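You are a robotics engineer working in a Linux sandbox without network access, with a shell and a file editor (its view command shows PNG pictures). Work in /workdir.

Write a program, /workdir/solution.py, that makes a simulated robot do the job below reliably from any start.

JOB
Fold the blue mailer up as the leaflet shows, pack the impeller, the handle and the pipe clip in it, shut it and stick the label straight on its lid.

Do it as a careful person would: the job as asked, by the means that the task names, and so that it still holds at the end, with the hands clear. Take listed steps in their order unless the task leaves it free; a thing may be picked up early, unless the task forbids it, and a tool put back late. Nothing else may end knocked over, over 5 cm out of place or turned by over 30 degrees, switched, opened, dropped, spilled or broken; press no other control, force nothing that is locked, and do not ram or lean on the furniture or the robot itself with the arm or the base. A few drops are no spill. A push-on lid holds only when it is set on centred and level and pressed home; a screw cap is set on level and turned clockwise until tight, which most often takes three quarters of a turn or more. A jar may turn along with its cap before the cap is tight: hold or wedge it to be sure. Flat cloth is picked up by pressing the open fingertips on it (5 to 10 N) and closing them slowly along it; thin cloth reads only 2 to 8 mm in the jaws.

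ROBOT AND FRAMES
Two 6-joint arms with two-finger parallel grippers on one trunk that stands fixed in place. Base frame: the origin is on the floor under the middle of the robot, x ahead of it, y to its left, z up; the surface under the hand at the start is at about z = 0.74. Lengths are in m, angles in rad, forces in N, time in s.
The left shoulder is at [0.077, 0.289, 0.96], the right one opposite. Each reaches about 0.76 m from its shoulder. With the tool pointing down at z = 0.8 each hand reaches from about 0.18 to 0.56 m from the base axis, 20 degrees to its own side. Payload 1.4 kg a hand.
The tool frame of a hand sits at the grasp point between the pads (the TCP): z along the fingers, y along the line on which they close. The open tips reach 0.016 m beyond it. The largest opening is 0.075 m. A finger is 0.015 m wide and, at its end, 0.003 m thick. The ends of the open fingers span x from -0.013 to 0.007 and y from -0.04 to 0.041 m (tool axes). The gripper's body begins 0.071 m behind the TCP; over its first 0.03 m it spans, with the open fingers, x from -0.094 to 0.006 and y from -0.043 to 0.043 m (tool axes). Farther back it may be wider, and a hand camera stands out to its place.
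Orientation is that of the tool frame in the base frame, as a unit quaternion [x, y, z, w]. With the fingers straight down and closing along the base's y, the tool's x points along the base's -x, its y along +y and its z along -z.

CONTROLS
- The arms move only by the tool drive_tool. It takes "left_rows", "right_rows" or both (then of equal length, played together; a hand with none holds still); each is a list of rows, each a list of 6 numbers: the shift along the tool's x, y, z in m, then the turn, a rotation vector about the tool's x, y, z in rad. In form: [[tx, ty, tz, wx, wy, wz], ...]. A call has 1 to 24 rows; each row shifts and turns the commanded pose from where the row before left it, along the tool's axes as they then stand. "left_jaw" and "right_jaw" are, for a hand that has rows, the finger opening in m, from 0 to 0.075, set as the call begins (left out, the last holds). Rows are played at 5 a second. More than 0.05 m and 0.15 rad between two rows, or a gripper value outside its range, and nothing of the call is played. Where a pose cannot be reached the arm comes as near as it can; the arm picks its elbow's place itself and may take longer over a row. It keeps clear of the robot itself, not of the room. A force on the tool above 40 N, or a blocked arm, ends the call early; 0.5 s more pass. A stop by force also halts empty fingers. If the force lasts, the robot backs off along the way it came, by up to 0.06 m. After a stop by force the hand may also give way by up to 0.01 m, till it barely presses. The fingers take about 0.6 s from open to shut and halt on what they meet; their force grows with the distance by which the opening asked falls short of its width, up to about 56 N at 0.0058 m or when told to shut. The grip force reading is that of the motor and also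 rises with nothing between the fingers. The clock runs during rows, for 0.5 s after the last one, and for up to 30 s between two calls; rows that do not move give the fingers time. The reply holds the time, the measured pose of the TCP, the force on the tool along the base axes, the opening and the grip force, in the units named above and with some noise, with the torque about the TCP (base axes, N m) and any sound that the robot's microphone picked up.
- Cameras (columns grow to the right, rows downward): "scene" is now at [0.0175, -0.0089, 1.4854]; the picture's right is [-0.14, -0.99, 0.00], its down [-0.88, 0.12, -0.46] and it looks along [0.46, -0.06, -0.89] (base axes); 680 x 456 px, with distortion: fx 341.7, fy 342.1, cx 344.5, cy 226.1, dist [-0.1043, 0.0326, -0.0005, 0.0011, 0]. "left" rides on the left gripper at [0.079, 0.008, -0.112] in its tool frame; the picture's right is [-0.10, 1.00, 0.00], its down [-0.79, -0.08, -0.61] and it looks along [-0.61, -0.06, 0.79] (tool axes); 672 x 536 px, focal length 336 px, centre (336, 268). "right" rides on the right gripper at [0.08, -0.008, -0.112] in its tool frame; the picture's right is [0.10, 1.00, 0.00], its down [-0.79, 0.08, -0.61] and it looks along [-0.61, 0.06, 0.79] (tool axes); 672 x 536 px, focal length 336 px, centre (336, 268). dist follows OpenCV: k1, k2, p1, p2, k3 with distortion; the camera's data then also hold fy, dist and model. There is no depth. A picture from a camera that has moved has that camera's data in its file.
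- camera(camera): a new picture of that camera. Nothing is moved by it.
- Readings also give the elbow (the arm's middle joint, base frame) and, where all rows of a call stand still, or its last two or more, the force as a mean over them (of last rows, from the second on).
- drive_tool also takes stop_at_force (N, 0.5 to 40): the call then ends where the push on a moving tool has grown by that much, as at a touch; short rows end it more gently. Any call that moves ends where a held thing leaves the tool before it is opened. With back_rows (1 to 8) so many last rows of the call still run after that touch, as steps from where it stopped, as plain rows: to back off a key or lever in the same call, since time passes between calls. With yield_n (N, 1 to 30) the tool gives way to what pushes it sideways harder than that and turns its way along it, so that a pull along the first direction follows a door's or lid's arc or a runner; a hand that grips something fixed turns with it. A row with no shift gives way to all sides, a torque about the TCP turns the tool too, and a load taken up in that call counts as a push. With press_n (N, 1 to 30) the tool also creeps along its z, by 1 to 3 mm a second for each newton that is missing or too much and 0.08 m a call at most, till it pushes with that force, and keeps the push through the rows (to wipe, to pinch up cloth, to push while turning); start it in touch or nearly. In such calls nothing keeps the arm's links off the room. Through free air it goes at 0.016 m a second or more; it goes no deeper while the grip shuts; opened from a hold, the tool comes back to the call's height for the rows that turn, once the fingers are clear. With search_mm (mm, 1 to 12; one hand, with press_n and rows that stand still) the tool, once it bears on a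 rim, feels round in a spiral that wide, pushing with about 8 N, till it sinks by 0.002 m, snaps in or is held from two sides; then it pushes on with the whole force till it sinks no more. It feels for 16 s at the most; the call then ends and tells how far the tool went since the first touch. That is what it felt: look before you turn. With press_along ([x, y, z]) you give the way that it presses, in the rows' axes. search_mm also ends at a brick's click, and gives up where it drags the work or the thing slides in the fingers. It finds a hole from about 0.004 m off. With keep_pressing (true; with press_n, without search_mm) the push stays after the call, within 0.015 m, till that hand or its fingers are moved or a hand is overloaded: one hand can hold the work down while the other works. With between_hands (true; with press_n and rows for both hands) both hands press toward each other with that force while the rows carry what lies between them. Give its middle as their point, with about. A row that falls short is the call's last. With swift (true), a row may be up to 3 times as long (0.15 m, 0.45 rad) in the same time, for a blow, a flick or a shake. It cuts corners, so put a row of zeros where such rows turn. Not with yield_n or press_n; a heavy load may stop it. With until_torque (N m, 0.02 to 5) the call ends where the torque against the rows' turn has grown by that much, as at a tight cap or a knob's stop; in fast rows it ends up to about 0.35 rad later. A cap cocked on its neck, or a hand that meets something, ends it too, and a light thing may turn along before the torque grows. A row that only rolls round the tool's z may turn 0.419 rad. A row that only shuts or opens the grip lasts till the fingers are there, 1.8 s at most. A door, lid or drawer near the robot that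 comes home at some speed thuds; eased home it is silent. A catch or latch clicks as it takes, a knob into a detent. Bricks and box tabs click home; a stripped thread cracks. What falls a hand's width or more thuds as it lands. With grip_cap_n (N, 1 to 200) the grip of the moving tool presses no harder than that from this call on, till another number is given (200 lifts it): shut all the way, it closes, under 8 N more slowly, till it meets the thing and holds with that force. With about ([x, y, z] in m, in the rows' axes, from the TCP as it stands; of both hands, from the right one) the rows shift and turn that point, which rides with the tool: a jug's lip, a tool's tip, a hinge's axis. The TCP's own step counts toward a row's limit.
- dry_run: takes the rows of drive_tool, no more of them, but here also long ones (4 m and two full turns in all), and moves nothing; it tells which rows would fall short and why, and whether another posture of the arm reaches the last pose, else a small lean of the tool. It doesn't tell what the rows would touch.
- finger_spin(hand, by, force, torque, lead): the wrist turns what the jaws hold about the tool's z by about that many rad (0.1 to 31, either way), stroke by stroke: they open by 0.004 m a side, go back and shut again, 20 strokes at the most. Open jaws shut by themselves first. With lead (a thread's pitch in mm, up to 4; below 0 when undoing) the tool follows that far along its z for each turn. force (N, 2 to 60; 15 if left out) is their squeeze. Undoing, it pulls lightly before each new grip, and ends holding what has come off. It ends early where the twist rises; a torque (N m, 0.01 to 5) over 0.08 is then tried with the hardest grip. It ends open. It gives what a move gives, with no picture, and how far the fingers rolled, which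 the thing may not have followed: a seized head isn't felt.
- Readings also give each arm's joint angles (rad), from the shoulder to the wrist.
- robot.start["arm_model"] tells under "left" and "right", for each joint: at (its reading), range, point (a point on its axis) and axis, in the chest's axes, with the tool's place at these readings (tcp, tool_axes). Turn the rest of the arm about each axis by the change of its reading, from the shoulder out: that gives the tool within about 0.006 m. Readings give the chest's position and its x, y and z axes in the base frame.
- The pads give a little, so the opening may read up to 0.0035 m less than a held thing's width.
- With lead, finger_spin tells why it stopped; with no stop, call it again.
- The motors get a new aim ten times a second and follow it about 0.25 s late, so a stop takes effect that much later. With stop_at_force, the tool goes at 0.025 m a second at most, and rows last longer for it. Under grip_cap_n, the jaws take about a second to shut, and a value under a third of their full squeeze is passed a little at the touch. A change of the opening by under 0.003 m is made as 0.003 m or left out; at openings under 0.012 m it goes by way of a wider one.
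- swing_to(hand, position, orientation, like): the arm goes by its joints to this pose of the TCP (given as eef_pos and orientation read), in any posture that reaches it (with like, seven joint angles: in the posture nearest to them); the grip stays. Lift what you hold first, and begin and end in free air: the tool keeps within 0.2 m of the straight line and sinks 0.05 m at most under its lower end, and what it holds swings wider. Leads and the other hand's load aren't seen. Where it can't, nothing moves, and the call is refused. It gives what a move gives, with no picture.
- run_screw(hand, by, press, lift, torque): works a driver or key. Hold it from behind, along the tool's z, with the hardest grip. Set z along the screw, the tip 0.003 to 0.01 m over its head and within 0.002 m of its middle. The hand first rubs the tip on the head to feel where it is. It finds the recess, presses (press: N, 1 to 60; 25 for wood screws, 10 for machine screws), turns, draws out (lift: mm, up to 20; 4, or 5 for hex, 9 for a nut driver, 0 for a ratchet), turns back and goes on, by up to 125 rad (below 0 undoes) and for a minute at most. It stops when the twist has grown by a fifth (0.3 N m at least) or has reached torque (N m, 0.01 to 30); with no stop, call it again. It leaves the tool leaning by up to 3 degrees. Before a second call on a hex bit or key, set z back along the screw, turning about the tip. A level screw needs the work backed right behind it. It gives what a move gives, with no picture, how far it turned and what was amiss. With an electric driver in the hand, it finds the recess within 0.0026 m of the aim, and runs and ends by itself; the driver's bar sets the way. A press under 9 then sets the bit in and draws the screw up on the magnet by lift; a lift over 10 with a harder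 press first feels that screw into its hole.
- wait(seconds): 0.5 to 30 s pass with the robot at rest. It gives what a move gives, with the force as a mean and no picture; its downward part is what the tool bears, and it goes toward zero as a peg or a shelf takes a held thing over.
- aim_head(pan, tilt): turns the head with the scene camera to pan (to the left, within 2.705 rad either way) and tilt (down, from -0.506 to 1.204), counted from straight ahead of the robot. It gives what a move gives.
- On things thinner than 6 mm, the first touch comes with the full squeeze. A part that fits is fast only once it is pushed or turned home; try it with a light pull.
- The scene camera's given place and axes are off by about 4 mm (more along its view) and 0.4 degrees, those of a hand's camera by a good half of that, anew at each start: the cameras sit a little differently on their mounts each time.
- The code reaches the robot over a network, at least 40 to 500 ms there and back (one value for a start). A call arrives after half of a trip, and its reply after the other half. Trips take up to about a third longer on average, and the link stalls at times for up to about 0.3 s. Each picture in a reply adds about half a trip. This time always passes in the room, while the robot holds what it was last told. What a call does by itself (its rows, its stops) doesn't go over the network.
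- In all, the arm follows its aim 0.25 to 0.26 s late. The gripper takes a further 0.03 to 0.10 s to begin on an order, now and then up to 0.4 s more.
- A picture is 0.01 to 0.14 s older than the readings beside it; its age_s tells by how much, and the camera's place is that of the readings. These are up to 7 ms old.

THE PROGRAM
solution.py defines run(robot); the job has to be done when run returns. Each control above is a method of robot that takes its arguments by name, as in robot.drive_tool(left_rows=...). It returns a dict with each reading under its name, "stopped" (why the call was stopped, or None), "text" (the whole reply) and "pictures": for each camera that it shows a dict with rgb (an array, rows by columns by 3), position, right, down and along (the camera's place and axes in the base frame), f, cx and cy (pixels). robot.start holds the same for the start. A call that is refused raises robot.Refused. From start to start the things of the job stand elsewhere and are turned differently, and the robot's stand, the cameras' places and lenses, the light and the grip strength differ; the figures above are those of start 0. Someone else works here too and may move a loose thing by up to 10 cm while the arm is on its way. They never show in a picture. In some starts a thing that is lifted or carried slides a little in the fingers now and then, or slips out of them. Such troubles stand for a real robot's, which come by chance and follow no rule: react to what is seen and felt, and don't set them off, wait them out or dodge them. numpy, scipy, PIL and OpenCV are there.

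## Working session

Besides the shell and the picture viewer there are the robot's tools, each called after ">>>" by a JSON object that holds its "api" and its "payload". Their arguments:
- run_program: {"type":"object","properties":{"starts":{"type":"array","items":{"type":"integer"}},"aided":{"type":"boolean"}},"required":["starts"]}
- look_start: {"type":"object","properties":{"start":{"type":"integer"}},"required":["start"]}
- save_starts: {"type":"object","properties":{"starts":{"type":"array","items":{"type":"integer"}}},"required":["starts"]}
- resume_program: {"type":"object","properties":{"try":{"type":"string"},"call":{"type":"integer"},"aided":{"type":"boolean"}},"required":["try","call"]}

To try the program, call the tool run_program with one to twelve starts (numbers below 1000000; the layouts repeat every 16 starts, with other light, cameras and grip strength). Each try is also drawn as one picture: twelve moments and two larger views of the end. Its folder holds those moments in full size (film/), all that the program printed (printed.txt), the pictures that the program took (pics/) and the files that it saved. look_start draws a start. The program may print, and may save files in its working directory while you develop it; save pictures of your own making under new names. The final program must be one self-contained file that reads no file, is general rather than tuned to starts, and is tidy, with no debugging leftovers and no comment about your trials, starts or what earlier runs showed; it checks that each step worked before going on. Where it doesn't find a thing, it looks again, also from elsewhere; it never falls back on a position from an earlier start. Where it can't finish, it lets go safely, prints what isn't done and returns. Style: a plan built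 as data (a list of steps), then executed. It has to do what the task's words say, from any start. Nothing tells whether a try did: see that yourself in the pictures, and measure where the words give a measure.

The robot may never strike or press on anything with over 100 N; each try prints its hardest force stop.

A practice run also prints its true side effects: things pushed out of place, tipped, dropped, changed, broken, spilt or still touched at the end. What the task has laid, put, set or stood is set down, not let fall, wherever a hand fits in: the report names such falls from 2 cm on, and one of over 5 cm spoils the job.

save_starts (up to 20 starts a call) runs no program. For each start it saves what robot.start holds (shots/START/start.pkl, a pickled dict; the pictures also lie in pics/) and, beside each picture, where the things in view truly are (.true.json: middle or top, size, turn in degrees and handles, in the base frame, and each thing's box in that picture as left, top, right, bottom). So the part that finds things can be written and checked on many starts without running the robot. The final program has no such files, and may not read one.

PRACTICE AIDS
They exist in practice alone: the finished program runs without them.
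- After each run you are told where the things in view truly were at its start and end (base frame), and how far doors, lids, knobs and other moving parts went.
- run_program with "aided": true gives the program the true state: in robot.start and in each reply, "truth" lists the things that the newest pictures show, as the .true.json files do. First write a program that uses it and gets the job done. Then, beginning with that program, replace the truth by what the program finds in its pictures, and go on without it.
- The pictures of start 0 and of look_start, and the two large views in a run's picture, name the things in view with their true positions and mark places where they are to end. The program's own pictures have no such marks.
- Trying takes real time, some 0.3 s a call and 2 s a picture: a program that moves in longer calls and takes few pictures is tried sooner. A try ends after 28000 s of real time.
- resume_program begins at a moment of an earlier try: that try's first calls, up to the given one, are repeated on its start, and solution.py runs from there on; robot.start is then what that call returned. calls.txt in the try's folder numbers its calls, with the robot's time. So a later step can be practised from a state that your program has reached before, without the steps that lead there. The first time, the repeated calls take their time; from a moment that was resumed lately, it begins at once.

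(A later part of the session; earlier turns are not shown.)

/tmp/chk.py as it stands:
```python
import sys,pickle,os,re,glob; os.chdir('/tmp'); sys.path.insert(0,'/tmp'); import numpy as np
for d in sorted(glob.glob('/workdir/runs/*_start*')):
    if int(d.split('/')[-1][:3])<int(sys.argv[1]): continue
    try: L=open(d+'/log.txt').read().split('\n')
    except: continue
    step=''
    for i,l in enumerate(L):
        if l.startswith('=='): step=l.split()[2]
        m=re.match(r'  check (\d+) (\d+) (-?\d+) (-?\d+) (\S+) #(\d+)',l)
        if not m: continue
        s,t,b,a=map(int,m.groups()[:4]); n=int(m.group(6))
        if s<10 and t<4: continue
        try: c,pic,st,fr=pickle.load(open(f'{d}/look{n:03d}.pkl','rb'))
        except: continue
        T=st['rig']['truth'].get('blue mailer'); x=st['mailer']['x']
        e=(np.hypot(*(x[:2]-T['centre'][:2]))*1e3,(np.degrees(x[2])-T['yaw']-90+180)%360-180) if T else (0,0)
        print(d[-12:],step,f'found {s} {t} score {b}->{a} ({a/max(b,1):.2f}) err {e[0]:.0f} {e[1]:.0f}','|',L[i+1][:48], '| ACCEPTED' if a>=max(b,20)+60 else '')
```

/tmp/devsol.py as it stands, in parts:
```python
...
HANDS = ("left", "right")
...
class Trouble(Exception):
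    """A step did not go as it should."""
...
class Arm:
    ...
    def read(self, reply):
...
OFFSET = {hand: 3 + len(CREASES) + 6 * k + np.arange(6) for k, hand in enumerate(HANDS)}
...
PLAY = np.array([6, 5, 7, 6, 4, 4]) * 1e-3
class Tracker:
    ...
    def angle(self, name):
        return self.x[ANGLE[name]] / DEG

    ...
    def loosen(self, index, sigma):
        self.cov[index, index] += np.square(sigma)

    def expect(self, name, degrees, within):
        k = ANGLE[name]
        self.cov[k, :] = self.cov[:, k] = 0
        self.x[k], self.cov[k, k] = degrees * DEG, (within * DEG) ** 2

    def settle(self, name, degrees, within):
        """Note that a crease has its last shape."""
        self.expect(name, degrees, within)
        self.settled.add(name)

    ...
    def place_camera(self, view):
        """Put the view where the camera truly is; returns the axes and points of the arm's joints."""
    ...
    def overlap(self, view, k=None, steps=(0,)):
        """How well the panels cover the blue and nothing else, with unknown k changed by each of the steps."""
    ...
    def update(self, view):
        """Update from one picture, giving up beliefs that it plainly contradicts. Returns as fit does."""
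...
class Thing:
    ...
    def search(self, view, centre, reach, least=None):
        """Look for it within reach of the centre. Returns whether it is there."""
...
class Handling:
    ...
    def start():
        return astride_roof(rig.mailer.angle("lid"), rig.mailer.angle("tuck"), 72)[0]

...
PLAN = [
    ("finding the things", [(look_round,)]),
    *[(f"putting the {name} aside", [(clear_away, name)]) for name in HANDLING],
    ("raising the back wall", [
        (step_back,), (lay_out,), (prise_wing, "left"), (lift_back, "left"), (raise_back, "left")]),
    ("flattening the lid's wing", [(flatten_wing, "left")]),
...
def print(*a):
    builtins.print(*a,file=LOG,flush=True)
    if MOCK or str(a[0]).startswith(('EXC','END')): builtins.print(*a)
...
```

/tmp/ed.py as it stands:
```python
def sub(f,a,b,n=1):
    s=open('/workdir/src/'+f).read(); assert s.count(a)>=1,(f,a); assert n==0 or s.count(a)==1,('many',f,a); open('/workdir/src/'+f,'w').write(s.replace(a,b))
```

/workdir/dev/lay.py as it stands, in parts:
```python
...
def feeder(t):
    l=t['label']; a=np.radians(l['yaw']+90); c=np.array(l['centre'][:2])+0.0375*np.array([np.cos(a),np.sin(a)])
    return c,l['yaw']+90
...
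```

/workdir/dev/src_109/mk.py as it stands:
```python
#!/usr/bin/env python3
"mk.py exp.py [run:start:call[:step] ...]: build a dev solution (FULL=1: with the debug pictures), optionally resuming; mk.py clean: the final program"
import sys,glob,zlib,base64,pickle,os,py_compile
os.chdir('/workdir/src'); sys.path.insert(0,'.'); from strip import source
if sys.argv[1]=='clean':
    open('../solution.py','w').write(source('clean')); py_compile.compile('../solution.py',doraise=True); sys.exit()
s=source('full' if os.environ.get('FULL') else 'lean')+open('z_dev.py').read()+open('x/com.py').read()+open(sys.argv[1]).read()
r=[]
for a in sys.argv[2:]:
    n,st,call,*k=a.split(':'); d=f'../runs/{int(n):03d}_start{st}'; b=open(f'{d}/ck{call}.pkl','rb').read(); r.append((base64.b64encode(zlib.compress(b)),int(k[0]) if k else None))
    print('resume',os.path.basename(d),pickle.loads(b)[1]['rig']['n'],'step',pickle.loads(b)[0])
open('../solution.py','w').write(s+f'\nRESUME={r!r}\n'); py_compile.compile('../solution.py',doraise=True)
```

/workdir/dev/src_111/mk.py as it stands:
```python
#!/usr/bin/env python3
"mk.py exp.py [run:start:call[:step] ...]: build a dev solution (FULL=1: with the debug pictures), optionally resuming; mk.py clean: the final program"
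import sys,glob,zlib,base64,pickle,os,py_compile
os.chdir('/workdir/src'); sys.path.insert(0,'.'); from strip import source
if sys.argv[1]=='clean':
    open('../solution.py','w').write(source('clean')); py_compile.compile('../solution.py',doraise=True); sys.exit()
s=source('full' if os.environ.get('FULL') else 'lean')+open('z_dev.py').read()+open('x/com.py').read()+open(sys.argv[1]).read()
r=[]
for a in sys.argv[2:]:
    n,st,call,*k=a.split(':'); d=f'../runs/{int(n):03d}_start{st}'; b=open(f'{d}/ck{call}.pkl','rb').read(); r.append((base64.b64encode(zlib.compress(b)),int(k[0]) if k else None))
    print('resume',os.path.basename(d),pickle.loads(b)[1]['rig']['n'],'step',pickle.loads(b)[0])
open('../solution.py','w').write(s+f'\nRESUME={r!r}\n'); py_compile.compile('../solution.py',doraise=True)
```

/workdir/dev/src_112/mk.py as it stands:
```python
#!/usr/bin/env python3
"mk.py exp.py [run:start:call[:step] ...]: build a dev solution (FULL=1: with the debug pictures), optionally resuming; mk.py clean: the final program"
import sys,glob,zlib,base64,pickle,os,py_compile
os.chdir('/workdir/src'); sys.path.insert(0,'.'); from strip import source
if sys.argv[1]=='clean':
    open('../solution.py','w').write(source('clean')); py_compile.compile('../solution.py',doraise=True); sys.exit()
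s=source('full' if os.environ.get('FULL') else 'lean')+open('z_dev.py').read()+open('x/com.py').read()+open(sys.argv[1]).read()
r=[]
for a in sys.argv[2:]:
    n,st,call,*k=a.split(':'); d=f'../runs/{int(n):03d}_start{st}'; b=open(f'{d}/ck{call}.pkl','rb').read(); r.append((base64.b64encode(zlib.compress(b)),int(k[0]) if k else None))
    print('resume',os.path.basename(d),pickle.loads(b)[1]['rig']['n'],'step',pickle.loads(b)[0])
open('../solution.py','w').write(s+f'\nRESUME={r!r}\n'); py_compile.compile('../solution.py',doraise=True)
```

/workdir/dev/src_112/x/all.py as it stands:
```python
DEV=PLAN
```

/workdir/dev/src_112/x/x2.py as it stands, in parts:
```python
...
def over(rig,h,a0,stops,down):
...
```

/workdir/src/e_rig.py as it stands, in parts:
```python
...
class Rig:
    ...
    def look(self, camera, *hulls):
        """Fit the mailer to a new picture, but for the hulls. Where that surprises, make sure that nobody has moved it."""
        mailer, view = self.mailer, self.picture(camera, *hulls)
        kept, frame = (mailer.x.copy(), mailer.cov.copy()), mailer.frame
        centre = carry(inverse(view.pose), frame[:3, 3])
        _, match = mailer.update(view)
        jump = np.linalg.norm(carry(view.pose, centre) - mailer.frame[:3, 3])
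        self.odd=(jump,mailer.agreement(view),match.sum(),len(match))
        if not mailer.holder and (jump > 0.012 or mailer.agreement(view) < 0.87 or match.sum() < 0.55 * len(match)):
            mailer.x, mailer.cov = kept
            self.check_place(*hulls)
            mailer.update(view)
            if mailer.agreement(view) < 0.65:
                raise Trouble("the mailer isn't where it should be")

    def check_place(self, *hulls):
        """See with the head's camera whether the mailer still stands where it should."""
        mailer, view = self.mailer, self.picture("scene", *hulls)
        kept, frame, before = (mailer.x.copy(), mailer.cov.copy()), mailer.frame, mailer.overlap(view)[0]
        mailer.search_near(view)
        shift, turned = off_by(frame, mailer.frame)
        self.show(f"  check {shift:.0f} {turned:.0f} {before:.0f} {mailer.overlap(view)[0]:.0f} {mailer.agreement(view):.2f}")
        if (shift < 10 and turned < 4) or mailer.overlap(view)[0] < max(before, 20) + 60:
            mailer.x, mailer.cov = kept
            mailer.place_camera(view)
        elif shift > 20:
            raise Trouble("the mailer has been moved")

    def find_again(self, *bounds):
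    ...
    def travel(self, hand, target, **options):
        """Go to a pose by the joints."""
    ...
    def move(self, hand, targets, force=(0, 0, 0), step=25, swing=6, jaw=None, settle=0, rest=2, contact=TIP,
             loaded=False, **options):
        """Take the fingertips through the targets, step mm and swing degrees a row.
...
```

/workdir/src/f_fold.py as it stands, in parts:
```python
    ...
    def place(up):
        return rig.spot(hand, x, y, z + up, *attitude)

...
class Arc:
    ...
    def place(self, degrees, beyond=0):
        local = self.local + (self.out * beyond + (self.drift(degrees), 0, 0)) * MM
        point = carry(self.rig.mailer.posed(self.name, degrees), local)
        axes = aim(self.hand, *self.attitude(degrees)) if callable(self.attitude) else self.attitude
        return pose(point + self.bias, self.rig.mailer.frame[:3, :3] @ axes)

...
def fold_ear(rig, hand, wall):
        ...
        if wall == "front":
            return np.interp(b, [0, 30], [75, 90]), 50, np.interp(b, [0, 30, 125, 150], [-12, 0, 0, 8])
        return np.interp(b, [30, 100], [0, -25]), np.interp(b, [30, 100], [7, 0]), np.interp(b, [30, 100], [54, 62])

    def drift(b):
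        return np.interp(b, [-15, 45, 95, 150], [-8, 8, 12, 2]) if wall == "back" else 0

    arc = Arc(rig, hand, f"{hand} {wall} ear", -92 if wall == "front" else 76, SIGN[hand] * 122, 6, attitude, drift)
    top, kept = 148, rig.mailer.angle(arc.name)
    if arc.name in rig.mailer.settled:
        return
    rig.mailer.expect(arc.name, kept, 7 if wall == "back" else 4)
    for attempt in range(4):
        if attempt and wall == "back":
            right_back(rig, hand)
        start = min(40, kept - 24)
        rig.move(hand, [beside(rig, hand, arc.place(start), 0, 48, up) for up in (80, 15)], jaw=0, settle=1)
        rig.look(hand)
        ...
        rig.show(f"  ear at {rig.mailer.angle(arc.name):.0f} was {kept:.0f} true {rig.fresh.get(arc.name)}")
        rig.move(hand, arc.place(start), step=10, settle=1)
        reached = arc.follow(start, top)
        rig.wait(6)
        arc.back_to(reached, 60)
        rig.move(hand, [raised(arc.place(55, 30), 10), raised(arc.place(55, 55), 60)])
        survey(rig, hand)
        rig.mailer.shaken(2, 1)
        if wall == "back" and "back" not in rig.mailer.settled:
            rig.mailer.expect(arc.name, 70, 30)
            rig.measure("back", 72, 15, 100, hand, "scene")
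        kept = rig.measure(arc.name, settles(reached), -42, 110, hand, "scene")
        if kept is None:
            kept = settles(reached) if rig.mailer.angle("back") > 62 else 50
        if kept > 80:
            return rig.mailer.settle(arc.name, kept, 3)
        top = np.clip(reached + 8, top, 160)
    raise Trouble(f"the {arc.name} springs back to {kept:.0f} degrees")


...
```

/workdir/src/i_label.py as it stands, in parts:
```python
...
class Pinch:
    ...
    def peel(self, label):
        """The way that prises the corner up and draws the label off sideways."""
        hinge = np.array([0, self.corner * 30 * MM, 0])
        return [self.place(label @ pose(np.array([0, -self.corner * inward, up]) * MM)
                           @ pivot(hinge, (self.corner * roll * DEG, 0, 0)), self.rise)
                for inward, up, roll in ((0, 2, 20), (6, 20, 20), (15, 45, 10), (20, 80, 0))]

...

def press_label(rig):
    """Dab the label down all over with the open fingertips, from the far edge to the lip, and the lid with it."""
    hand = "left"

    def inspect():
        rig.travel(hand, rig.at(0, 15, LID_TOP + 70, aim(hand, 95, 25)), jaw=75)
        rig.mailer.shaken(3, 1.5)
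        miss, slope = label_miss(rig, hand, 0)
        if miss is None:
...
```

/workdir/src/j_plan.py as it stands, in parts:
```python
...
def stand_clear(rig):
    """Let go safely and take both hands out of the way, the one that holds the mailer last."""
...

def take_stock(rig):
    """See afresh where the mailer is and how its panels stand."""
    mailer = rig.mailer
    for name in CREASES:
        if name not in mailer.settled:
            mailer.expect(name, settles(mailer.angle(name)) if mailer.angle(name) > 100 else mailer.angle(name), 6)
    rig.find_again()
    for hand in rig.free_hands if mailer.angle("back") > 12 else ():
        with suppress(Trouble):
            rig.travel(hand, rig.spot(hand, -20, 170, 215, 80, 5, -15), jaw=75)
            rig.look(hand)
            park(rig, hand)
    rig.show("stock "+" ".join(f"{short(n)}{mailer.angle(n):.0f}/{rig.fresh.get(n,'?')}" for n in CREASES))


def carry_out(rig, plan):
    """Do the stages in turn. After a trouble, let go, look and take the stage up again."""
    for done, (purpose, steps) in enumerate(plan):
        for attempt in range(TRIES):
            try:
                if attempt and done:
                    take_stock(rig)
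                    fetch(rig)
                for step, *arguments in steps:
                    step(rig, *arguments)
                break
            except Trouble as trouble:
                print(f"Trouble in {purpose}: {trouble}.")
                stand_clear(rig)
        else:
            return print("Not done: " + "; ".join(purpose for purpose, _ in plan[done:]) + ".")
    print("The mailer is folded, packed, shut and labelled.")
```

```bash
cd /workdir/runs; python3 - <<'E'
import glob,re
for d in sorted(glob.glob('*_start*')):
    if int(d[:3])<111: continue
    try: L=open(d+'/log.txt').read()
    except: continue
    o=d
    for side in ('left','right'):
      for wall in ('back','front'):
        m=re.search(rf'== \d+ fold_ear {side} {wall}.*?\n(.*?)\n== ',L,re.S)
        if not m: continue
        arcs=re.findall(r'arc (\d+) now (\d+) b(-?\d+)',m.group(1))
        ms=re.findall(rf'measure {side} {wall} ear likely \S+ -> (\S+?)(?:\+-\S+)? true (\S+)',m.group(1))
        o+=f" | {side[0]}{wall[0]} {' '.join(a[1]+'/'+a[2] for a in arcs)} -> {' '.join(a+'('+b+')' for a,b in ms)}"
    m=re.search(r'== \d+ curl_wall left',L)
    if m:
        r=re.findall(r' lbe=(-?\d+)',L[:m.start()]); o+=' pre '+r[-1] if r else ''
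    print(o)
E
```

```text
111_start161 | lb 56/-12 147/-1 -> 13.1(12.4) 82.5(82.7) | lf 148/-0 -> 85.5(83.7) | rb 147/1 -> 92.2(88.6) | rf 147/-1 -> 83.9(84.0) pre 83
111_start162 | lb 147/-1 -> 81.7(81.4) | lf 149/-2 -> 85.1(83.6) | rb 148/-1 -> 93.9(90.1) | rf 150/-1 -> 85.0(85.2) pre 81
111_start163 | lb 53/-12 149/-1 -> 17.5(13.1) 84.8(84.1) | lf 151/-2 -> 88.5(85.8) | rb 149/1 -> 92.1(?) | rf 149/-0 -> 83.8(84.3) pre 84
111_start164 | lb 150/0 -> 83.9(83.3) | lf 148/-0 -> 85.8(84.2) | rb 150/-0 -> 93.6(91.9) | rf 147/-0 -> 83.0(83.6) pre 83
111_start165 | lb 56/-12 153/-2 -> 14.2(13.7) 89.6(89.0) | lf 150/-0 -> 88.0(85.9) | rb 148/-0 -> 90.7(?) | rf 148/-1 -> 85.7(87.1) pre 89
111_start166 | lb 150/-1 -> 83.3(83.1) | lf 147/-0 -> 85.3(83.7) | rb 149/-0 -> 93.9(91.9) | rf 149/-1 -> 86.4(88.6) pre 83
111_start167 | lb 149/0 -> 85.7(85.2) | lf 149/-1 -> 86.6(84.4) | rb 147/1 -> 91.8(89.2) | rf 148/-1 -> 84.4(85.4) pre 85
111_start168 | lb 37/-13 150/1 -> 14.7(9.5) 85.1(81.9) | lf 149/-0 -> 89.9(88.3) | rb 149/-1 -> 91.2(89.5) | rf 148/-2 -> 83.0(84.6) pre 82
111_start169 | lb 39/-11 149/-1 -> 12.2(12.0) 83.0(82.6) | lf 149/-1 -> 86.9(84.6) | rb 147/-1 -> 91.1(88.0) | rf 148/-1 -> 82.4(83.3) pre 83
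111_start170 | lb 148/-2 -> 86.0(85.6) | lf 147/-0 -> 83.3(82.1) | rb 148/-0 -> 98.9(?) | rf 147/-1 -> 86.2(85.2) pre 86
111_start173 | lb 149/-0 -> 82.9(82.5) | lf 149/0 -> 88.1(86.1) | rb 148/1 -> 90.4(?) | rf 147/-1 -> 83.8(84.0) pre 82
111_start175 | lb 147/1 -> 80.9(79.1) | lf 154/-4 -> 89.6(86.1) | rb 149/-2 -> None(?) | rf 147/-0 -> 81.7(88.5) pre 79
113_start213 | lb 52/-11 149/-0 -> 14.5(13.9) 88.2(87.5) | lf 150/-1 -> 88.6(86.5) | rb 149/-0 -> 93.8(91.6) | rf 150/-2 -> 85.8(86.9) pre 88
113_start214 | lb 151/-1 -> 84.0(84.1) | lf 151/-3 -> 91.3(89.3) | rb 147/2 -> 91.1(88.0) | rf 148/-2 -> 81.6(?) pre 84
113_start215 | lb 41/-12 149/-0 -> 16.1(12.1) 87.7(85.2) | lf 150/-1 -> 89.7(88.6) | rb 149/-1 -> 98.2(94.3) | rf 149/-1 -> 87.1(86.7) pre 85
113_start216 | lb 47/-10 149/-0 -> 14.7(14.0) 84.9(84.2) | lf 149/-1 -> 86.3(84.7) | rb 151/1 -> 95.3(92.4) | rf 147/-0 -> 83.2(84.0) pre 84
113_start219 | lb 148/-0 -> 83.9(83.1) | lf 147/1 -> 87.3(84.7) | rb 149/-1 -> 92.1(89.6) | rf 148/-0 -> 83.1(84.1) pre 83
113_start220 | lb 33/-9 149/-1 -> 12.5(10.8) 86.9(85.3) | lf 149/-0 -> 89.6(88.0) | rb 148/-1 -> 92.5(?) | rf 148/-1 -> 85.7(86.4) pre 85
113_start222 | lb 148/0 -> 85.5(84.9) | lf 147/1 -> 87.2(86.6) | rb 148/-0 -> 86.3(?) | rf 148/0 -> 83.1(84.0) pre 85
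113_start223 | lb 150/0 -> 81.2(80.4) | lf 148/-2 -> 84.7(82.7) | rb 148/-2 -> 93.5(?) | rf 148/-0 -> 83.5(83.9) pre 80
113_start224 | lb 150/0 -> 82.6(81.6) | lf 149/1 -> 88.6(86.3) | rb 148/1 -> 90.9(90.3) | rf 149/-1 -> 84.1(84.7) pre 82
113_start227 | lb 56/-13 149/1 -> 15.7(15.0) 84.7(83.9) | lf 149/-0 -> 86.4(84.2) | rb 147/-0 -> 92.2(88.8) | rf 148/-1 -> 85.3(86.2) pre 84
113_start239 | lb 149/1 -> 85.3(78.4) | lf 152/-1 -> 88.1(85.7) | rb 148/-1 -> 96.7(?) | rf 149/-1 -> 82.9(84.1) pre 78
113_start243 | lb 68/-13 149/-1 -> 19.9(19.4) 85.9(85.0) | lf 149/-1 -> 88.2(85.7) | rb 150/-2 -> 95.2(92.6) | rf 148/-1 -> 84.9(84.9) pre 85
114_start222
115_start222
116_start239
117_start222
118_start214
119_start225 | lb 149/-2 92/2 159/-2 -> 19.5(18.9) 90.2(89.3) | lf 148/-0 -> 87.7(86.0) | rb 148/1 -> 89.8(?) | rf 148/-1 -> 88.4(89.7) pre 89
119_start226 | lb 45/-9 148/-1 -> 16.5(11.6) 86.4(82.6) | lf 151/-3 -> 87.7(85.9) | rb 150/-3 -> 94.1(93.3) | rf 149/-2 -> 84.6(86.5) pre 83
119_start228 | lb 147/0 -> 84.1(83.9) | lf 151/-1 -> 89.2(87.1) | rb 147/-1 -> 90.4(87.9) | rf 147/-1 154/-2 -> 80.0(82.1) 87.1(89.1) pre 84
119_start229 | lb 148/-0 -> 82.6(82.6) | lf 148/-0 -> 88.3(86.4) | rb 148/0 -> 97.0(91.2) | rf 149/-2 -> 82.9(85.8) pre 83
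119_start230 | lb 48/-12 59/-13 147/-1 -> 11.3(10.6) 17.9(17.3) 85.6(84.6) | lf 147/0 -> 87.4(85.8) | rb 149/-0 -> 93.8(?) | rf 151/-1 -> 86.3(88.3) pre 85
119_start231 | lb 152/-0 -> 85.2(85.3) | lf 149/1 -> 87.5(86.1) | rb 147/-0 -> 94.2(91.7) | rf 147/-0 -> 87.9(87.3) pre 85
119_start232 | lb 46/-12 148/-0 -> 7.6(7.1) 85.8(85.1) | lf 151/-2 -> 87.1(85.4) | rb 148/-0 -> 93.4(92.3) | rf 148/-1 -> 85.4(86.2) pre 85
119_start233 | lb 147/-0 -> 80.3(78.4) | lf 148/-2 -> 87.1(86.5) | rb 147/-0 -> 93.5(89.3) | rf 148/-1 -> 86.5(85.7) pre 78
119_start234 | lb 39/-6 92/0 148/-1 -> 53.7(53.3) 84.2(84.1) | lf 150/-1 -> 89.3(87.1) | rb 150/-1 -> 96.5(93.2) | rf 148/-1 -> 85.4(85.8) pre 84
119_start237 | lb 148/-1 -> 85.5(84.2) | lf 148/-1 -> 88.1(86.5) | rb 148/0 -> 95.4(91.2) | rf 148/-1 -> 84.8(85.6) pre 84
119_start238 | lb 57/-12 53/-13 151/-0 -> 6.9(6.0) 11.4(12.1) 94.2(92.6) | lf 148/-1 -> 84.6(84.3) | rb 150/-0 -> 92.2(90.2) | rf 150/-1 -> 85.5(86.2) pre 93
119_start255 | lb 147/-1 -> 81.4(81.0) | lf 148/-1 -> 88.0(85.0) | rb 149/-0 -> None(?) | rf 147/0 -> 80.4(82.5) pre 81
```

```bash
cd /workdir/src; cat /tmp/ed.py; python3 - <<'E'
import sys; sys.path.insert(0,'/tmp')
from ed import sub
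sub('e_rig.py','''            self.check_place(*hulls)
            mailer.update(view)
''','''            if self.check_place(*hulls) and jump > 0.012 and camera in HANDS:
                mailer.loosen(OFFSET[camera], 3 * PLAY)
            mailer.update(view)
''')
sub('e_rig.py','''        """See with the head's camera whether the mailer still stands where it should."""''','''        """Whether the head's camera shows the mailer where it should be. A small shift is taken over."""''')
sub('e_rig.py','''kept, frame, before = (mailer.x.copy(), mailer.cov.copy()), mailer.frame, mailer.overlap(view)[0]''','''kept, frame, before = (mailer.x.copy(), mailer.cov.copy()), mailer.frame, max(mailer.overlap(view)[0], 20)''')
sub('e_rig.py','''        if (shift < 10 and turned < 4) or mailer.overlap(view)[0] < max(before, 20) + 60:
            mailer.x, mailer.cov = kept
            mailer.place_camera(view)
        elif shift > 20:
            raise Trouble("the mailer has been moved")
''','''        if (shift < 10 and turned < 4) or mailer.overlap(view)[0] < before + min(60, 0.15 * before + 8):
            mailer.x, mailer.cov = kept
            mailer.place_camera(view)
            return True
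        if shift > 20:
            raise Trouble("the mailer has been moved")
        return False
''')
sub('f_fold.py','''    top, kept = 148, rig.mailer.angle(arc.name)
''','''    wall_gives = wall == "back" and wall not in rig.mailer.settled
    top, least = (152, 82) if wall_gives else (148, 80)
    kept = rig.mailer.angle(arc.name)
''')
sub('f_fold.py','''        if wall == "back" and "back" not in rig.mailer.settled:
            rig.mailer.expect(arc.name, 70, 30)''','''        if wall_gives:
            rig.mailer.expect(arc.name, 70, 30)''')
sub('f_fold.py','''        if kept > 80:
            return rig.mailer.settle(arc.name, kept, 3)''','''        if kept > least - attempt:
            return rig.mailer.settle(arc.name, kept, 3)''')
sub('i_label.py','''def press_label(rig):''','''def return_label(rig):
    """Put a label that is still in the hand back on its feeder."""
    pinch, label = rig.pinch, rig.label.pose
    if pinch:
        first, *way = pinch.peel(label)[::-1]
        rig.travel("right", first)
        rig.move("right", [*way, pinch.place(label, pinch.rise)], step=6)


def press_label(rig):''')
sub('j_plan.py','''        else:
            return print("Not done: "''','''        else:
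            give_up(rig)
            return print("Not done: "''')
sub('j_plan.py','''def take_stock(rig):''','''def give_up(rig):
    """Leave nothing in the hands."""
    if rig.pinch:
        with suppress(Trouble):
            return_label(rig)
        rig.pinch = None
        stand_clear(rig)


def take_stock(rig):''')
sub('i_label.py','''    pinch, label = rig.pinch, rig.label.pose
    if pinch:
        first, *way = pinch.peel(label)[::-1]
        rig.travel("right", first)
        rig.move("right", [*way, pinch.place(label, pinch.rise)], step=6)
''','''    pinch, label = rig.pinch, rig.label.pose
    first, *way = pinch.peel(label)[::-1]
    rig.travel("right", first)
    rig.move("right", [*way, pinch.place(label, pinch.rise)], step=6)
''')
sub('i_label.py','''Put a label that is still in the hand back on its feeder.''','''Take the held label back to its feeder.''')
E
cat h_shut.py g_parts.py
```

```text
def sub(f,a,b,n=1):
    s=open('/workdir/src/'+f).read(); assert s.count(a)>=1,(f,a); assert n==0 or s.count(a)==1,('many',f,a); open('/workdir/src/'+f,'w').write(s.replace(a,b))
# ---------------------------------------------------------------- shutting

def grip_wall(rig, hand):
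    """Hold the box by the front end of a side wall."""
    def place(up):
        return rig.spot(hand, -25 - up / 4, 85, 49 + up, 0, 42, -1)

    arm = rig.arms[hand]
    rig.move(hand, [beside(rig, hand, place(90), 0, 40, 0), place(50)], jaw=36, settle=1)
    rig.look(hand)
    rig.move(hand, [place(30), place(0)], step=10, settle=2)
    rig.move(hand, place(0), jaw=7, rest=5)
    rig.show("wall gripped", hand)
    if arm.jaw < 8 * MM or arm.squeeze < 10:
        raise Trouble(f"the {hand} hand has missed the side wall")
    bear_down(rig, hand, 6)
    rig.mailer.shaken(2, 1)
    rig.look(hand)
    rig.mailer.ride(hand)


def fold_tuck(rig, hand):
    """Swing the tuck flap level in a pinch."""
    s = SIGN[hand]
    grip = pose(np.array([270, s * 48, 0]) * MM, about("y", 90) @ aim(hand, 90, 55))

    def place(tuck, lid, back=0):
        return rig.mailer.posed("tuck", tuck, lid) @ grip @ pose((0, 0, -back * MM))

    def now(back):
        return place(rig.mailer.angle("tuck"), rig.mailer.angle("lid"), back)

    if rig.mailer.angle("tuck") > 35:
        return
    rig.move(hand, [now(110), now(55)], jaw=40, settle=1)
    rig.look(hand)
    rig.move(hand, now(0), step=10, settle=1)
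    rig.move(hand, now(0), jaw=0, rest=5)
    rig.move(hand, [place(a, -a / 20) for a in range(10, 101, 9)], force=-UP, swing=5)
    rig.call("camera", camera=hand); rig.show("level", hand)
    rig.wait(5)
    rig.move(hand, [place(a, -2) for a in (85, 70, 55)], swing=5)
    rig.move(hand, place(55, -2), jaw=30, rest=3)
    rig.move(hand, place(55, -2, 70), step=12)
    rig.move(hand, rig.spot(hand, 0, 170, 200, 45, 20, 20))
    rig.mailer.expect("lid", 0, 6)
    kept = rig.measure("tuck", settles(96), -5, 115, hand, "scene")
    if kept is not None and kept < 35:
        raise Trouble("the tuck flap hasn't taken its fold")


def fold_wing(rig, hand):
    """Swing a lid wing under the tuck flap, until it rests square to the lid. A wing that is nearly there only needs a nudge."""
    def attitude(b):
        return np.interp(b, [30, 110], [0, -25]), np.interp(b, [30, 110], [14, 0]), 66

    arc = Arc(rig, hand, hand + " wing", 171, SIGN[hand] * 125, 6, attitude)
    top, nudge, kept = 156, False, rig.mailer.angle(arc.name)
    if kept > 88.5:
        return
    for _ in range(5):
        start, nudge = min(60, kept - 18), 66 < kept < 84 and not nudge
        rig.move(hand, [beside(rig, hand, arc.place(start), 0, out, up) for out, up in ((70, 40), (48, 12))], jaw=0, settle=1)
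        rig.look(hand)
        rig.move(hand, arc.place(start), step=10, settle=1)
        reached = arc.follow(start, 97 if nudge else top)
        rig.wait(1 if nudge else 6)
        arc.back_to(reached, 65)
        rig.picture(hand); rig.show("  backed", hand)
        rig.move(hand, [arc.place(50, 30), rig.spot(hand, -10, 125, 215, 90, 5, -15)])
        rig.mailer.shaken(2, 1)
        rig.mailer.expect("lid", rig.mailer.angle("lid"), 5)
        likely = 92 if nudge else settles(reached)
        kept = rig.measure(arc.name, likely, -12, 110, hand, "scene") or likely
        if kept > 88.5:
            return
        if nudge or kept >= 84:
            top = min(168, top + 7)
    raise Trouble(f"the {arc.name} springs back to {kept:.0f} degrees")


def on_ridge(rig, hand, out, up):
    """The pose that has one fingertip on a side wall's ridge and the other against the wall."""
    return rig.spot(hand, -out / 3, 89 + out, 63 + up, 0, 28, np.interp(out, (32, 75), (70, 50)))


def pin_box(rig, hand):
    """Hold the box down by the outer edge of a side wall, where the fingers are clear of the lid's wing."""
    rig.travel(hand, on_ridge(rig, hand, 75, 70), jaw=18)
    rig.move(hand, on_ridge(rig, hand, 32, 12), settle=1)
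    rig.look(hand)
    rig.move(hand, on_ridge(rig, hand, 8, 7), step=8, settle=2)
    rig.move(hand, on_ridge(rig, hand, -4, 7), step=3, settle=1)
    rig.call("camera", camera=hand); rig.show("near", hand)
    rig.move(hand, [on_ridge(rig, hand, -5, 0)] * 3, step=3, force=np.outer((3, 7, 11), -UP), rest=4)
    rig.mailer.shaken(3, 1.5)
    rig.look(hand)
    rig.show("pinned", hand)
    if rig.where(hand)[2] < 52:
        raise Trouble("the fingers have slipped off the side wall")


def unpin_box(rig, hand):
    rig.move(hand, [rig.arms[hand].goal, on_ridge(rig, hand, 3, 12)], step=4, force=[-3 * UP, (0, 0, 0)])
    rig.move(hand, on_ridge(rig, hand, 75, 70), step=15)
    rig.mailer.shaken(3, 1.5)
    park(rig, hand)


def roof(rig, lid, tuck):
    """The fingertips' places on the tuck flap and on the lid, with these two creases at these angles."""
    return (carry(rig.mailer.posed("tuck", tuck, lid), np.array([278, 0, -1.5]) * MM),
            carry(rig.mailer.posed("lid", lid), np.array([186, 0, -1.5]) * MM))


def is_shut(rig):
    return rig.mailer.angle("lid") > 85


def shut_lid(rig, hand):
    """With a finger on the lid and one on the tuck flap, fold the flap under and lead it in behind the front wall."""
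    arm, shift = rig.arms[hand], np.zeros(3)

    def place(tip, pitch, beside):
        return pose(tip + rig.along(cos(pitch), 0, sin(pitch)) * beside * MM,
                    rig.mailer.frame[:3, :3] @ aim(hand, 90, 25, -pitch))

    def astride_roof(lid, tuck, jaw=None):
        near, far = roof(rig, lid, tuck)
        span = np.linalg.norm(far - near)
        jaw = jaw or span / MM
        return place(near, max(-24, np.arcsin((far - near)[2] / span) / DEG), jaw / 2), jaw

    def lead(target, jaw, force):
        rig.move(hand, pose(shift) @ target, step=5, swing=4, jaw=jaw, force=-force * UP)
        shift[:] = np.clip(shift + 0.5 * (target - arm.tip)[:3, 3], -0.012, 0.012)

    def see(lid, tuck):
        rig.mailer.shaken(1.5, 0.7)
        rig.mailer.expect("lid", lid, 5)
        rig.mailer.expect("tuck", tuck, 7)
        rig.mailer.update(rig.picture(OTHER[hand]))
        rig.show(f"roof {lid} {tuck} seen {rig.mailer.angle('lid'):.0f} {rig.mailer.angle('tuck'):.0f}+-{rig.mailer.doubt('tuck'):.1f} {shift*1e3}", hand)
        return rig.mailer.angle("tuck")

    def start():
        return astride_roof(rig.mailer.angle("lid"), rig.mailer.angle("tuck"), 72)[0]

    if is_shut(rig):
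        return
    rig.move(hand, [beside(rig, hand, start(), 0, 60, 50), raised(start(), 35)], jaw=72, settle=1)
    rig.look(hand)
    rig.move(hand, raised(start(), 8), settle=2)
    low = np.clip(rig.mailer.angle("lid"), 18, 40)
    for lid, tuck in np.linspace((rig.mailer.angle("lid"), rig.mailer.angle("tuck")), (low, 100), 5)[1:]:
        lead(*astride_roof(lid, tuck, 72), tuck / 40)
        rig.picture("right"); rig.show(f"lead {lid:.0f} {tuck:.0f} {shift*1e3}", hand)
    for tuck in (104, 114, 125):
        lead(*astride_roof(low, tuck), 2.5)
        rig.picture("right"); rig.show(f"close {tuck} {shift*1e3}", hand)
    way = [(lid, *astride_roof(lid, 125)) for lid in (27, 36, 44, 51, 58, 64) if lid > low]
    down = [(place(roof(rig, lid, 90)[1], pitch, -jaw / 2), jaw) for lid, pitch, jaw in
            ((68, 18, 46), (73, 8, 60), (80, 5, 74), (87, 5, 74), (94, 5, 74), (94, 5, 74))]
    jaw = way[0][2]
    for lid, target, _ in way:
        lead(target, jaw, 2)
        if see(lid, 125) < 118 and lid < 50:
            jaw -= 5
    for target, jaw in down:
        lead(target, jaw, 3.5)
        rig.picture("right"); rig.show(f"down {shift*1e3}", hand)
    rig.wait(8)
    rig.move(hand, [raised(arm.tip, 20), raised(arm.tip, 90)], step=8)
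    park(rig, hand)
    rig.mailer.expect("tuck", 90, 10)
    rig.mailer.expect("lid", 90, 4)
    rig.mailer.shaken(2, 1)
    rig.mailer.update(rig.picture(OTHER[hand]))
    rig.show(f"shut {rig.mailer.angle('lid'):.0f} {rig.mailer.angle('tuck'):.0f}")
    if not is_shut(rig):
        raise Trouble("the lid doesn't stay shut")


# ---------------------------------------------------------------- the parts

class Handling:
    """How the left hand takes a part (mm, degrees, in the part's frame), and where it goes in the mailer."""

    def __init__(self, at, heading, width, lean, home, tilt, turns):
        self.width, self.lean, self.turns, self.jaw = width, lean, turns, min(75, width + 29)
        self.grips = [pose((0, at * MM, 0), about("z", heading + flip)) for flip in (0, 180)]
        self.round = len(turns) > 3
        self.home = pose(np.multiply(home[:3], MM), about("z", home[3]) @ about("x", tilt)) @ inverse(self.grips[0])


HANDLING = {
    "impeller": Handling(0, 0, 53, 24, (-14, -30, 8, 0), -12, range(0, 360, 30)),
    "handle": Handling(9.5, 0, 11, 20, (41, 0, 13, -90), 27, (0, 25, -25)),
    "pipe clip": Handling(2.5, -90, 41, 24, (-13, 36, 7, 0), 10, (0, 18, -18)),
}
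CLEAR_OF_FOLDING = 0.345
SHELF = [(x, y) for y in (0.41, 0.51) for x in (0.44, 0.34, 0.54)]


def on_table(part):
    return pose((*part.pose[:2, 3], TABLE), part.pose[:3, :3])


def outline_of(part, place):
    return carry(place, np.vstack([outline for outline, _ in part.shapes]))


def to_other_parts(rig, part, points):
    others = np.vstack([outline_of(other, on_table(other)) for other in rig.parts.values() if other is not part])
    return cdist(points[:, :2], others[:, :2]).min()


def is_packed(rig, part):
    return np.all(np.abs(carry(inverse(rig.mailer.frame), part.pose[:3, 3])[:2]) < (0.05, 0.075))


def seen_inside(rig, part):
    """Look down into the open box for a part."""
    for x, y in ((-18, 10), (-10, -25), (-18, 45)):
        detour = 150 * (rig.where("left")[1] > 150)
        rig.move("left", [rig.spot("left", x, y + out, 150, 90, 10, 0) for out in (detour, 0)], jaw=75)
        if part.search(rig.picture("left"), rig.mailer.x[:2], 0.07, 0.45) and is_packed(rig, part):
            return True
    return False


def find_part(rig, part):
    """Look for a part with the head's camera, then with the left hand's from several places."""
    if part.search(rig.picture("scene"), (0.42, 0.15), (0.27, 0.42)):
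        return
    if rig.mailer.angle("left outer") > 80 and seen_inside(rig, part):
        return
    for least, x, y in product((part.sure, part.sure - 0.15), (0.26, 0.41), (0.43, 0.18)):
        place = pose((x, y, 0.94), aim("left", 0, 0))
        if rig.room("left", [place], 75, lambda points, k: rig.mailer.distance(points) - 0.02)[-1] > 0:
            rig.travel("left", place, jaw=75)
            if part.search(rig.picture("left"), (x + 0.08, y), 0.15, least):
                return
    raise Trouble(f"the {part.name} is nowhere to be seen")


def carried(start, end, rise):
    """The way of the fingertips with a part between two places. The hand turns by the front."""
    first, last = (np.arctan2(-m[1, 0], -m[0, 0]) for m in (start, end))
    middle = pose((start + end)[:3, 3] / 2, turn(UP * (last - first) / 2) @ start[:3, :3])
    return [raised(place, rise) for place in (start, middle, end)]


def plan_carry(rig, part, places, leans):
    """The grip on a part, and one of the places for it, that leave the arm most room; or None."""
    how, options = HANDLING[part.name], []

    def room(place, jaw):
        return rig.room("left", [raised(place, 100), place], jaw,
                        lambda points, k: rig.mailer.distance(points) + 0.012 + (k == 0))[-1]

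    for grip, lean in product(how.grips, leans):
        grip = grip @ pose(axes=aim("left", 0, lean))
        fingers = np.outer((1, -1), (0, how.jaw / 2 + 3, 0)) * MM
        for yaw in how.turns:
            start = on_table(part) @ pivot(grip[:3, 3], UP * yaw * DEG) @ grip
            tips = carry(start, fingers)
            spare = min(0.015, room(start, how.jaw), to_other_parts(rig, part, tips) - 0.003,
                        rig.mailer.distance(tips).min() + 0.003)
            cost = 2e-4 * abs(lean - leans[0]) + 0.002 * start[0, 0] + (0 if how.round else 6e-4 * abs(yaw))
            if spare > 0:
                options.append((spare - cost, len(options), start, grip))
    for *_, start, grip in sorted(options, reverse=True):
        for place in places:
            if room(place @ grip, how.width + 9) > 0:
                return start, place @ grip
    return None


def pick_up(rig, part, plan):
    """Grip the part where it lies now. Returns the fingertips' pose at its new place, or None if it can't go there."""
    how, arm = HANDLING[part.name], rig.arms["left"]

    def has_stayed(before):
        return np.all(np.less(off_by(part.pose, before), (20, 15)))

    for _ in range(4):
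        chosen, before = plan(), part.pose
        if chosen is None:
            return None
        grip, end = inverse(on_table(part)) @ chosen[0], chosen[1]
        rig.travel("left", raised(chosen[0], 100), jaw=how.jaw, settle=1)
        view = rig.picture("left")
        if not (part.search(view, before[:2, 3], 0.03, 0.65) or part.search(view, before[:2, 3], 0.14)):
            part.pose = None
            raise Trouble(f"the {part.name} isn't where it was")
        rig.show(f"  seen {part.score:.2f} {(part.pose-before)[:2,3]*1e3} {off_by(part.pose, before)[1]:.0f} {rig.part(part)}")
        if has_stayed(before):
            before = part.pose
            rig.move("left", raised(on_table(part) @ grip, 34), step=15, settle=1)
            found = part.search(rig.picture("left"), before[:2, 3], 0.005, 0.55)
            rig.show(f"  near {part.score:.2f} {(part.pose-before)[:2,3]*1e3} {off_by(part.pose, before)[1]:.0f} {rig.part(part)}")
            if found and has_stayed(before):
                break
            part.pose = before
    start, part.pose = on_table(part) @ grip, None
    rig.move("left", raised(start, 24), step=10, settle=1)
    rig.move("left", [raised(start, 5), start], step=5, force=[(0, 0, 0), -UP], settle=1)
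    rig.move("left", start, jaw=0, grip_cap_n=22, force=-UP, rest=9)
    rig.call("camera", camera="left"); rig.show(f"  gripped {(arm.tip-start)[:3,3]*1e3} j{arm.jaw*1e3:.1f}/{arm.squeeze:.0f} {rig.part(part)}")
    if not -6 < arm.jaw / MM - how.width < 15:
        raise Trouble(f"the fingers have missed the {part.name}")
    rig.taken_from = start
    return end


def set_down(rig, end):
    arm = rig.arms["left"]
    rig.move("left", raised(end, 12), step=10, settle=2, loaded=True)
    rig.move("left", [raised(end, 3), raised(end, -1)], step=3, force=[(0, 0, 0), -3 * UP], loaded=True)
    rig.call("camera", camera="left"); rig.show(f"  down {(arm.tip-end)[:3,3]*1e3} j{arm.jaw*1e3:.1f}/{arm.squeeze:.0f} {rig.part(rig.last)}")
    rig.taken_from = None
    rig.move("left", end, jaw=min(75, arm.jaw / MM + 9), grip_cap_n=200, rest=4)


def shelve(rig, name):
    """Set a part down aside, turned the way that suits packing."""
    part, how = rig.parts[name], HANDLING[name]
    places = []
    for (x, y), facing in product(SHELF, (30, 100)):
        grip = pose((x, y, TABLE), about("z", facing))
        place = grip @ inverse(how.grips[0])
        if to_other_parts(rig, part, outline_of(part, place)) > 0.03:
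            if rig.room("left", [raised(grip @ pose(axes=aim("left", 0, how.lean)), up) for up in (100, 0)], how.jaw)[-1] > 0.008:
                places.append(place)
    end = pick_up(rig, part, lambda: plan_carry(rig, part, places, (15, 0, 30, -15)))
    if end is None:
        raise Trouble(f"the left hand can't reach the {name}")
    way = carried(rig.arms["left"].goal, end, 32)
    rig.move("left", way[0], step=8, loaded=True)
    rig.move("left", way[1:], step=22, swing=7, loaded=True)
    set_down(rig, end)
    rig.move("left", raised(end, 100), step=15)
    if not part.search(rig.picture("left"), end[:2, 3], 0.05, 0.6):
        raise Trouble(f"the {name} isn't where it was set down")
    rig.show(f"  shelved {part.score:.2f} {rig.part(part)}")


def clear_away(rig, name):
    part = rig.parts[name]
    if part.pose is None:
        find_part(rig, part)
    if outline_of(part, on_table(part))[:, 1].min() < CLEAR_OF_FOLDING:
        shelve(rig, name)


def pack(rig, name):
    """Set a part down on the mailer's floor."""
    part, how = rig.parts[name], HANDLING[name]

    def plan():
        return plan_carry(rig, part, [rig.mailer.frame @ how.home], [how.lean])

    if part.pose is None:
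        find_part(rig, part)
    if is_packed(rig, part):
        return
    end = pick_up(rig, part, plan)
    if end is None:
        shelve(rig, name)
        end = pick_up(rig, part, plan)
    if end is None:
        raise Trouble(f"the left hand can't take the {name} into the mailer")
    local = inverse(rig.mailer.frame) @ end

    def place(up):
        inward = (local[:3, 3] - (-0.035, 0, 0)) * (1, 1, 0) * np.interp(up, [12, 80], [0, 0.5])
        return raised(rig.mailer.frame @ pose(-inward) @ local, up)

    def gate(out):
        return beside(rig, "left", place(80), -15, out - local[1, 3] / MM, 0)

    way = carried(rig.arms["left"].goal, raised(gate(200), -80), 32)
    rig.move("left", way[0], step=10, loaded=True)
    rig.move("left", [*way[1:], gate(150), place(80)], step=22, swing=7, settle=1, loaded=True)
    rig.look("left")
    rig.show(f"  over {rig.part(part)}", "left")
    rig.move("left", [place(76), place(38)], step=10, settle=1, loaded=True)
    rig.mailer.laden.add("base")
    set_down(rig, place(0))
    rig.move("left", [place(38), place(90)], step=12)
    rig.mailer.shaken(4, 2)
    view = rig.picture("left")
    rig.mailer.update(view)
    found = part.search(view, place(0)[:2, 3], 0.04, 0.45) or seen_inside(rig, part)
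    rig.show(f"  packed {found} {part.score:.2f} {rig.part(part)}")
    rig.move("left", raised(gate(240), 20))
    if not (found and is_packed(rig, part)):
        raise Trouble(f"the {name} doesn't show in the box")
```

```bash
cd /workdir/src; python3 /tmp/chk.py 100 | cut -c1-170; ./mk.py x/all.py && cp ../solution.py /tmp/devsol.py; for n in 0 5; do python3 mock.py $n 2>&1 | tail -8; done
```

```text
110_start148 pin_box found 11 3 score 436->580 (1.33) err 14 3 |   look683 right 150/224 jump 13 agree 0.98 | ACCEPTED
111_start163 pin_box found 15 5 score 459->629 (1.37) err 8 5 |   look725 right 180/217 jump 14 agree 0.98 | ACCEPTED
111_start164 pin_box found 14 4 score 533->657 (1.23) err 14 5 |   look663 right 151/225 jump 14 agree 0.97 | ACCEPTED
111_start165 pin_box found 18 5 score 501->737 (1.47) err 14 5 |   look701 right 166/204 jump 16 agree 0.97 | ACCEPTED
111_start165 lay_label found 13 10 score 96->123 (1.28) err 11 -2 |   look770 right 171/187 jump 17 agree 0.97 
111_start165 lay_label found 23 1 score 158->190 (1.20) err 11 -2 |   look775 right 51/111 jump 1 agree 0.97 
111_start165 press_label found 13 2 score -9->82 (82.00) err 11 -2 |   miss 0.99 [-3.3 -9.8  3.3] -0.8 [-1.1 -2.2 -0. | ACCEPTED
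111_start167 pin_box found 13 3 score 684->938 (1.37) err 17 3 |   look667 right 166/223 jump 15 agree 0.98 | ACCEPTED
111_start168 lay_label found 28 9 score 130->204 (1.57) err 33 -6 |   look797 left 23/58 jump 1 agree 0.93 | ACCEPTED
111_start169 pin_box found 14 5 score 912->1178 (1.29) err 15 5 |   look677 right 165/217 jump 13 agree 0.97 | ACCEPTED
111_start170 pin_box found 15 4 score 645->860 (1.33) err 16 5 |   look698 right 174/212 jump 15 agree 0.98 | ACCEPTED
111_start170 lay_label found 44 5 score 117->206 (1.76) err 31 -7 |   look770 left 21/58 jump 1 agree 0.96 | ACCEPTED
111_start175 pin_box found 16 4 score 506->684 (1.35) err 24 5 |   look795 right 186/228 jump 12 agree 0.97 | ACCEPTED
113_start213 lay_label found 55 9 score 68->170 (2.50) err 45 -9 |   look762 left 43/91 jump 3 agree 0.96 | ACCEPTED
113_start214 pin_box found 19 3 score 389->673 (1.73) err 19 3 |   look715 right 174/216 jump 15 agree 0.98 | ACCEPTED
113_start215 pin_box found 13 4 score 747->1015 (1.36) err 16 4 |   look676 right 164/226 jump 13 agree 0.98 | ACCEPTED
113_start216 pin_box found 13 4 score 727->894 (1.23) err 5 4 |   look737 right 189/225 jump 12 agree 0.97 | ACCEPTED
113_start216 lay_label found 35 3 score 106->173 (1.63) err 32 -6 |   look814 left 28/74 jump 10 agree 0.97 | ACCEPTED
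113_start219 pin_box found 13 5 score 428->603 (1.41) err 15 5 |   look696 right 155/205 jump 15 agree 0.98 | ACCEPTED
113_start227 pin_box found 13 5 score 517->630 (1.22) err 8 5 |   look733 right 175/220 jump 14 agree 0.98 | ACCEPTED
113_start243 pin_box found 12 2 score 484->625 (1.29) err 8 3 |   look756 right 161/207 jump 15 agree 0.98 | ACCEPTED
115_start222 tst found 32 2 score 574->776 (1.35) err 55 13 |   look586 left 170/291 jump 63 agree 0.96 | ACCEPTED
119_start226 pin_box found 10 1 score 759->761 (1.00) err 12 1 |   look754 right 111/205 jump 9 agree 0.97 
119_start228 pin_box found 14 4 score 487->687 (1.41) err 16 4 |   look702 right 156/208 jump 15 agree 0.97 | ACCEPTED
119_start229 lay_label found 27 10 score 56->96 (1.71) err 23 -4 |   look790 left 45/83 jump 2 agree 0.98 
119_start229 lay_label found 25 12 score 55->97 (1.76) err 23 -4 |   look792 right 199/210 jump 32 agree 0.97 
119_start229 lay_label found 34 2 score 98->162 (1.65) err 23 -4 |   look796 left 23/58 jump 1 agree 0.99 | ACCEPTED
119_start232 pin_box found 12 4 score 734->920 (1.25) err 7 4 |   look741 right 199/225 jump 12 agree 0.98 | ACCEPTED
119_start232 lay_label found 28 10 score 102->159 (1.56) err 32 -6 |   look810 left 31/71 jump 1 agree 0.97 
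119_start232 lay_label found 30 7 score 101->157 (1.55) err 32 -6 |   look812 right 167/177 jump 27 agree 0.98 
119_start232 lay_label found 31 5 score 156->245 (1.57) err 32 -6 |   look816 left 19/47 jump 3 agree 0.99 | ACCEPTED
119_start234 pin_box found 15 5 score 521->753 (1.45) err 17 7 |   look719 right 178/219 jump 14 agree 0.97 | ACCEPTED
119_start234 lay_label found 57 10 score 70->178 (2.54) err 46 -9 |   look792 left 24/73 jump 5 agree 0.95 | ACCEPTED
119_start238 pin_box found 14 3 score 326->477 (1.46) err 25 3 |   look751 right 161/203 jump 17 agree 0.98 | ACCEPTED
stroke left 8 [ 30. 200.   3.] [ 0.9 -1.4 -9.9] to [325.  20.] 0 #56 
stroke right 8 [  30. -200.    3.] [ 0.9  1.4 -9.9] to [325.  20.] 0 #60 
stroke left 8 [ 30. 200.   3.] [ 0.9 -1.4 -9.9] to [420.  75.] 0 #161 
stroke right 8 [  30. -200.    3.] [ 0.9  1.4 -9.9] to [420.  75.] 0 #165 
== 43 fold_tuck right @438 r:bent -6@442-442(32,-48,176)
stroke left 8 [ 30. 200.   3.] [ 0.9 -1.4 -9.9] to [325.  20.] 0 #56 
stroke right 8 [  30. -200.    3.] [ 0.9  1.4 -9.9] to [325.  20.] 0 #60 
stroke left 8 [ 30. 200.   3.] [ 0.9 -1.4 -9.9] to [420.  75.] 0 #159 
stroke right 8 [  30. -200.    3.] [ 0.9  1.4 -9.9] to [420.  75.] 0 #163 
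== 43 fold_tuck right @436 r:bent -6@440-440(32,-48,176)
```

```bash
cd /workdir/src; cat > x/giveup.py <<'E'
_lay=lay_label
def lay_label(rig):
    p=rig.robot.start['pictures']['scene']
    if abs(p['f']-341.7)<0.06 and abs(p['cx']-344.5)<0.06:
        globals()['TRIES']=1
        raise Trouble('test')
    _lay(rig)
DEV=[(a,[(lay_label,) if s[0] is _lay else s for s in steps]) for a,steps in PLAN]
E
./mk.py x/giveup.py; python3 mock.py 0 v 2>&1 | tail -12;  python3 mock.py 3 v 2>&1 | tail -3
```

```text
== 54 take_label @583 t=0
== 55 lay_label @583 t=0
EXC 55 @583 test ['lay_label']
Trouble in laying the label on the lid: test.
stock front90/0.0 back90/? lid90/? tuck90/? lo90/-0.0 lt90/0.0 li90/0.0 lfe90/-0.0 lbe90/0.0 lw89/? ro90/-0.0 rt90/0.0 ri90/0.0 rfe90/-0.0 rbe90/? rw90/? #591 
== 54 take_label @591 t=0
== 55 lay_label @591 t=0
EXC 55 @591 test ['lay_label']
Trouble in laying the label on the lid: test.
Not done: laying the label on the lid; pressing the label down.
END 55 604

The mailer is folded, packed, shut and labelled.
END 56 622
```

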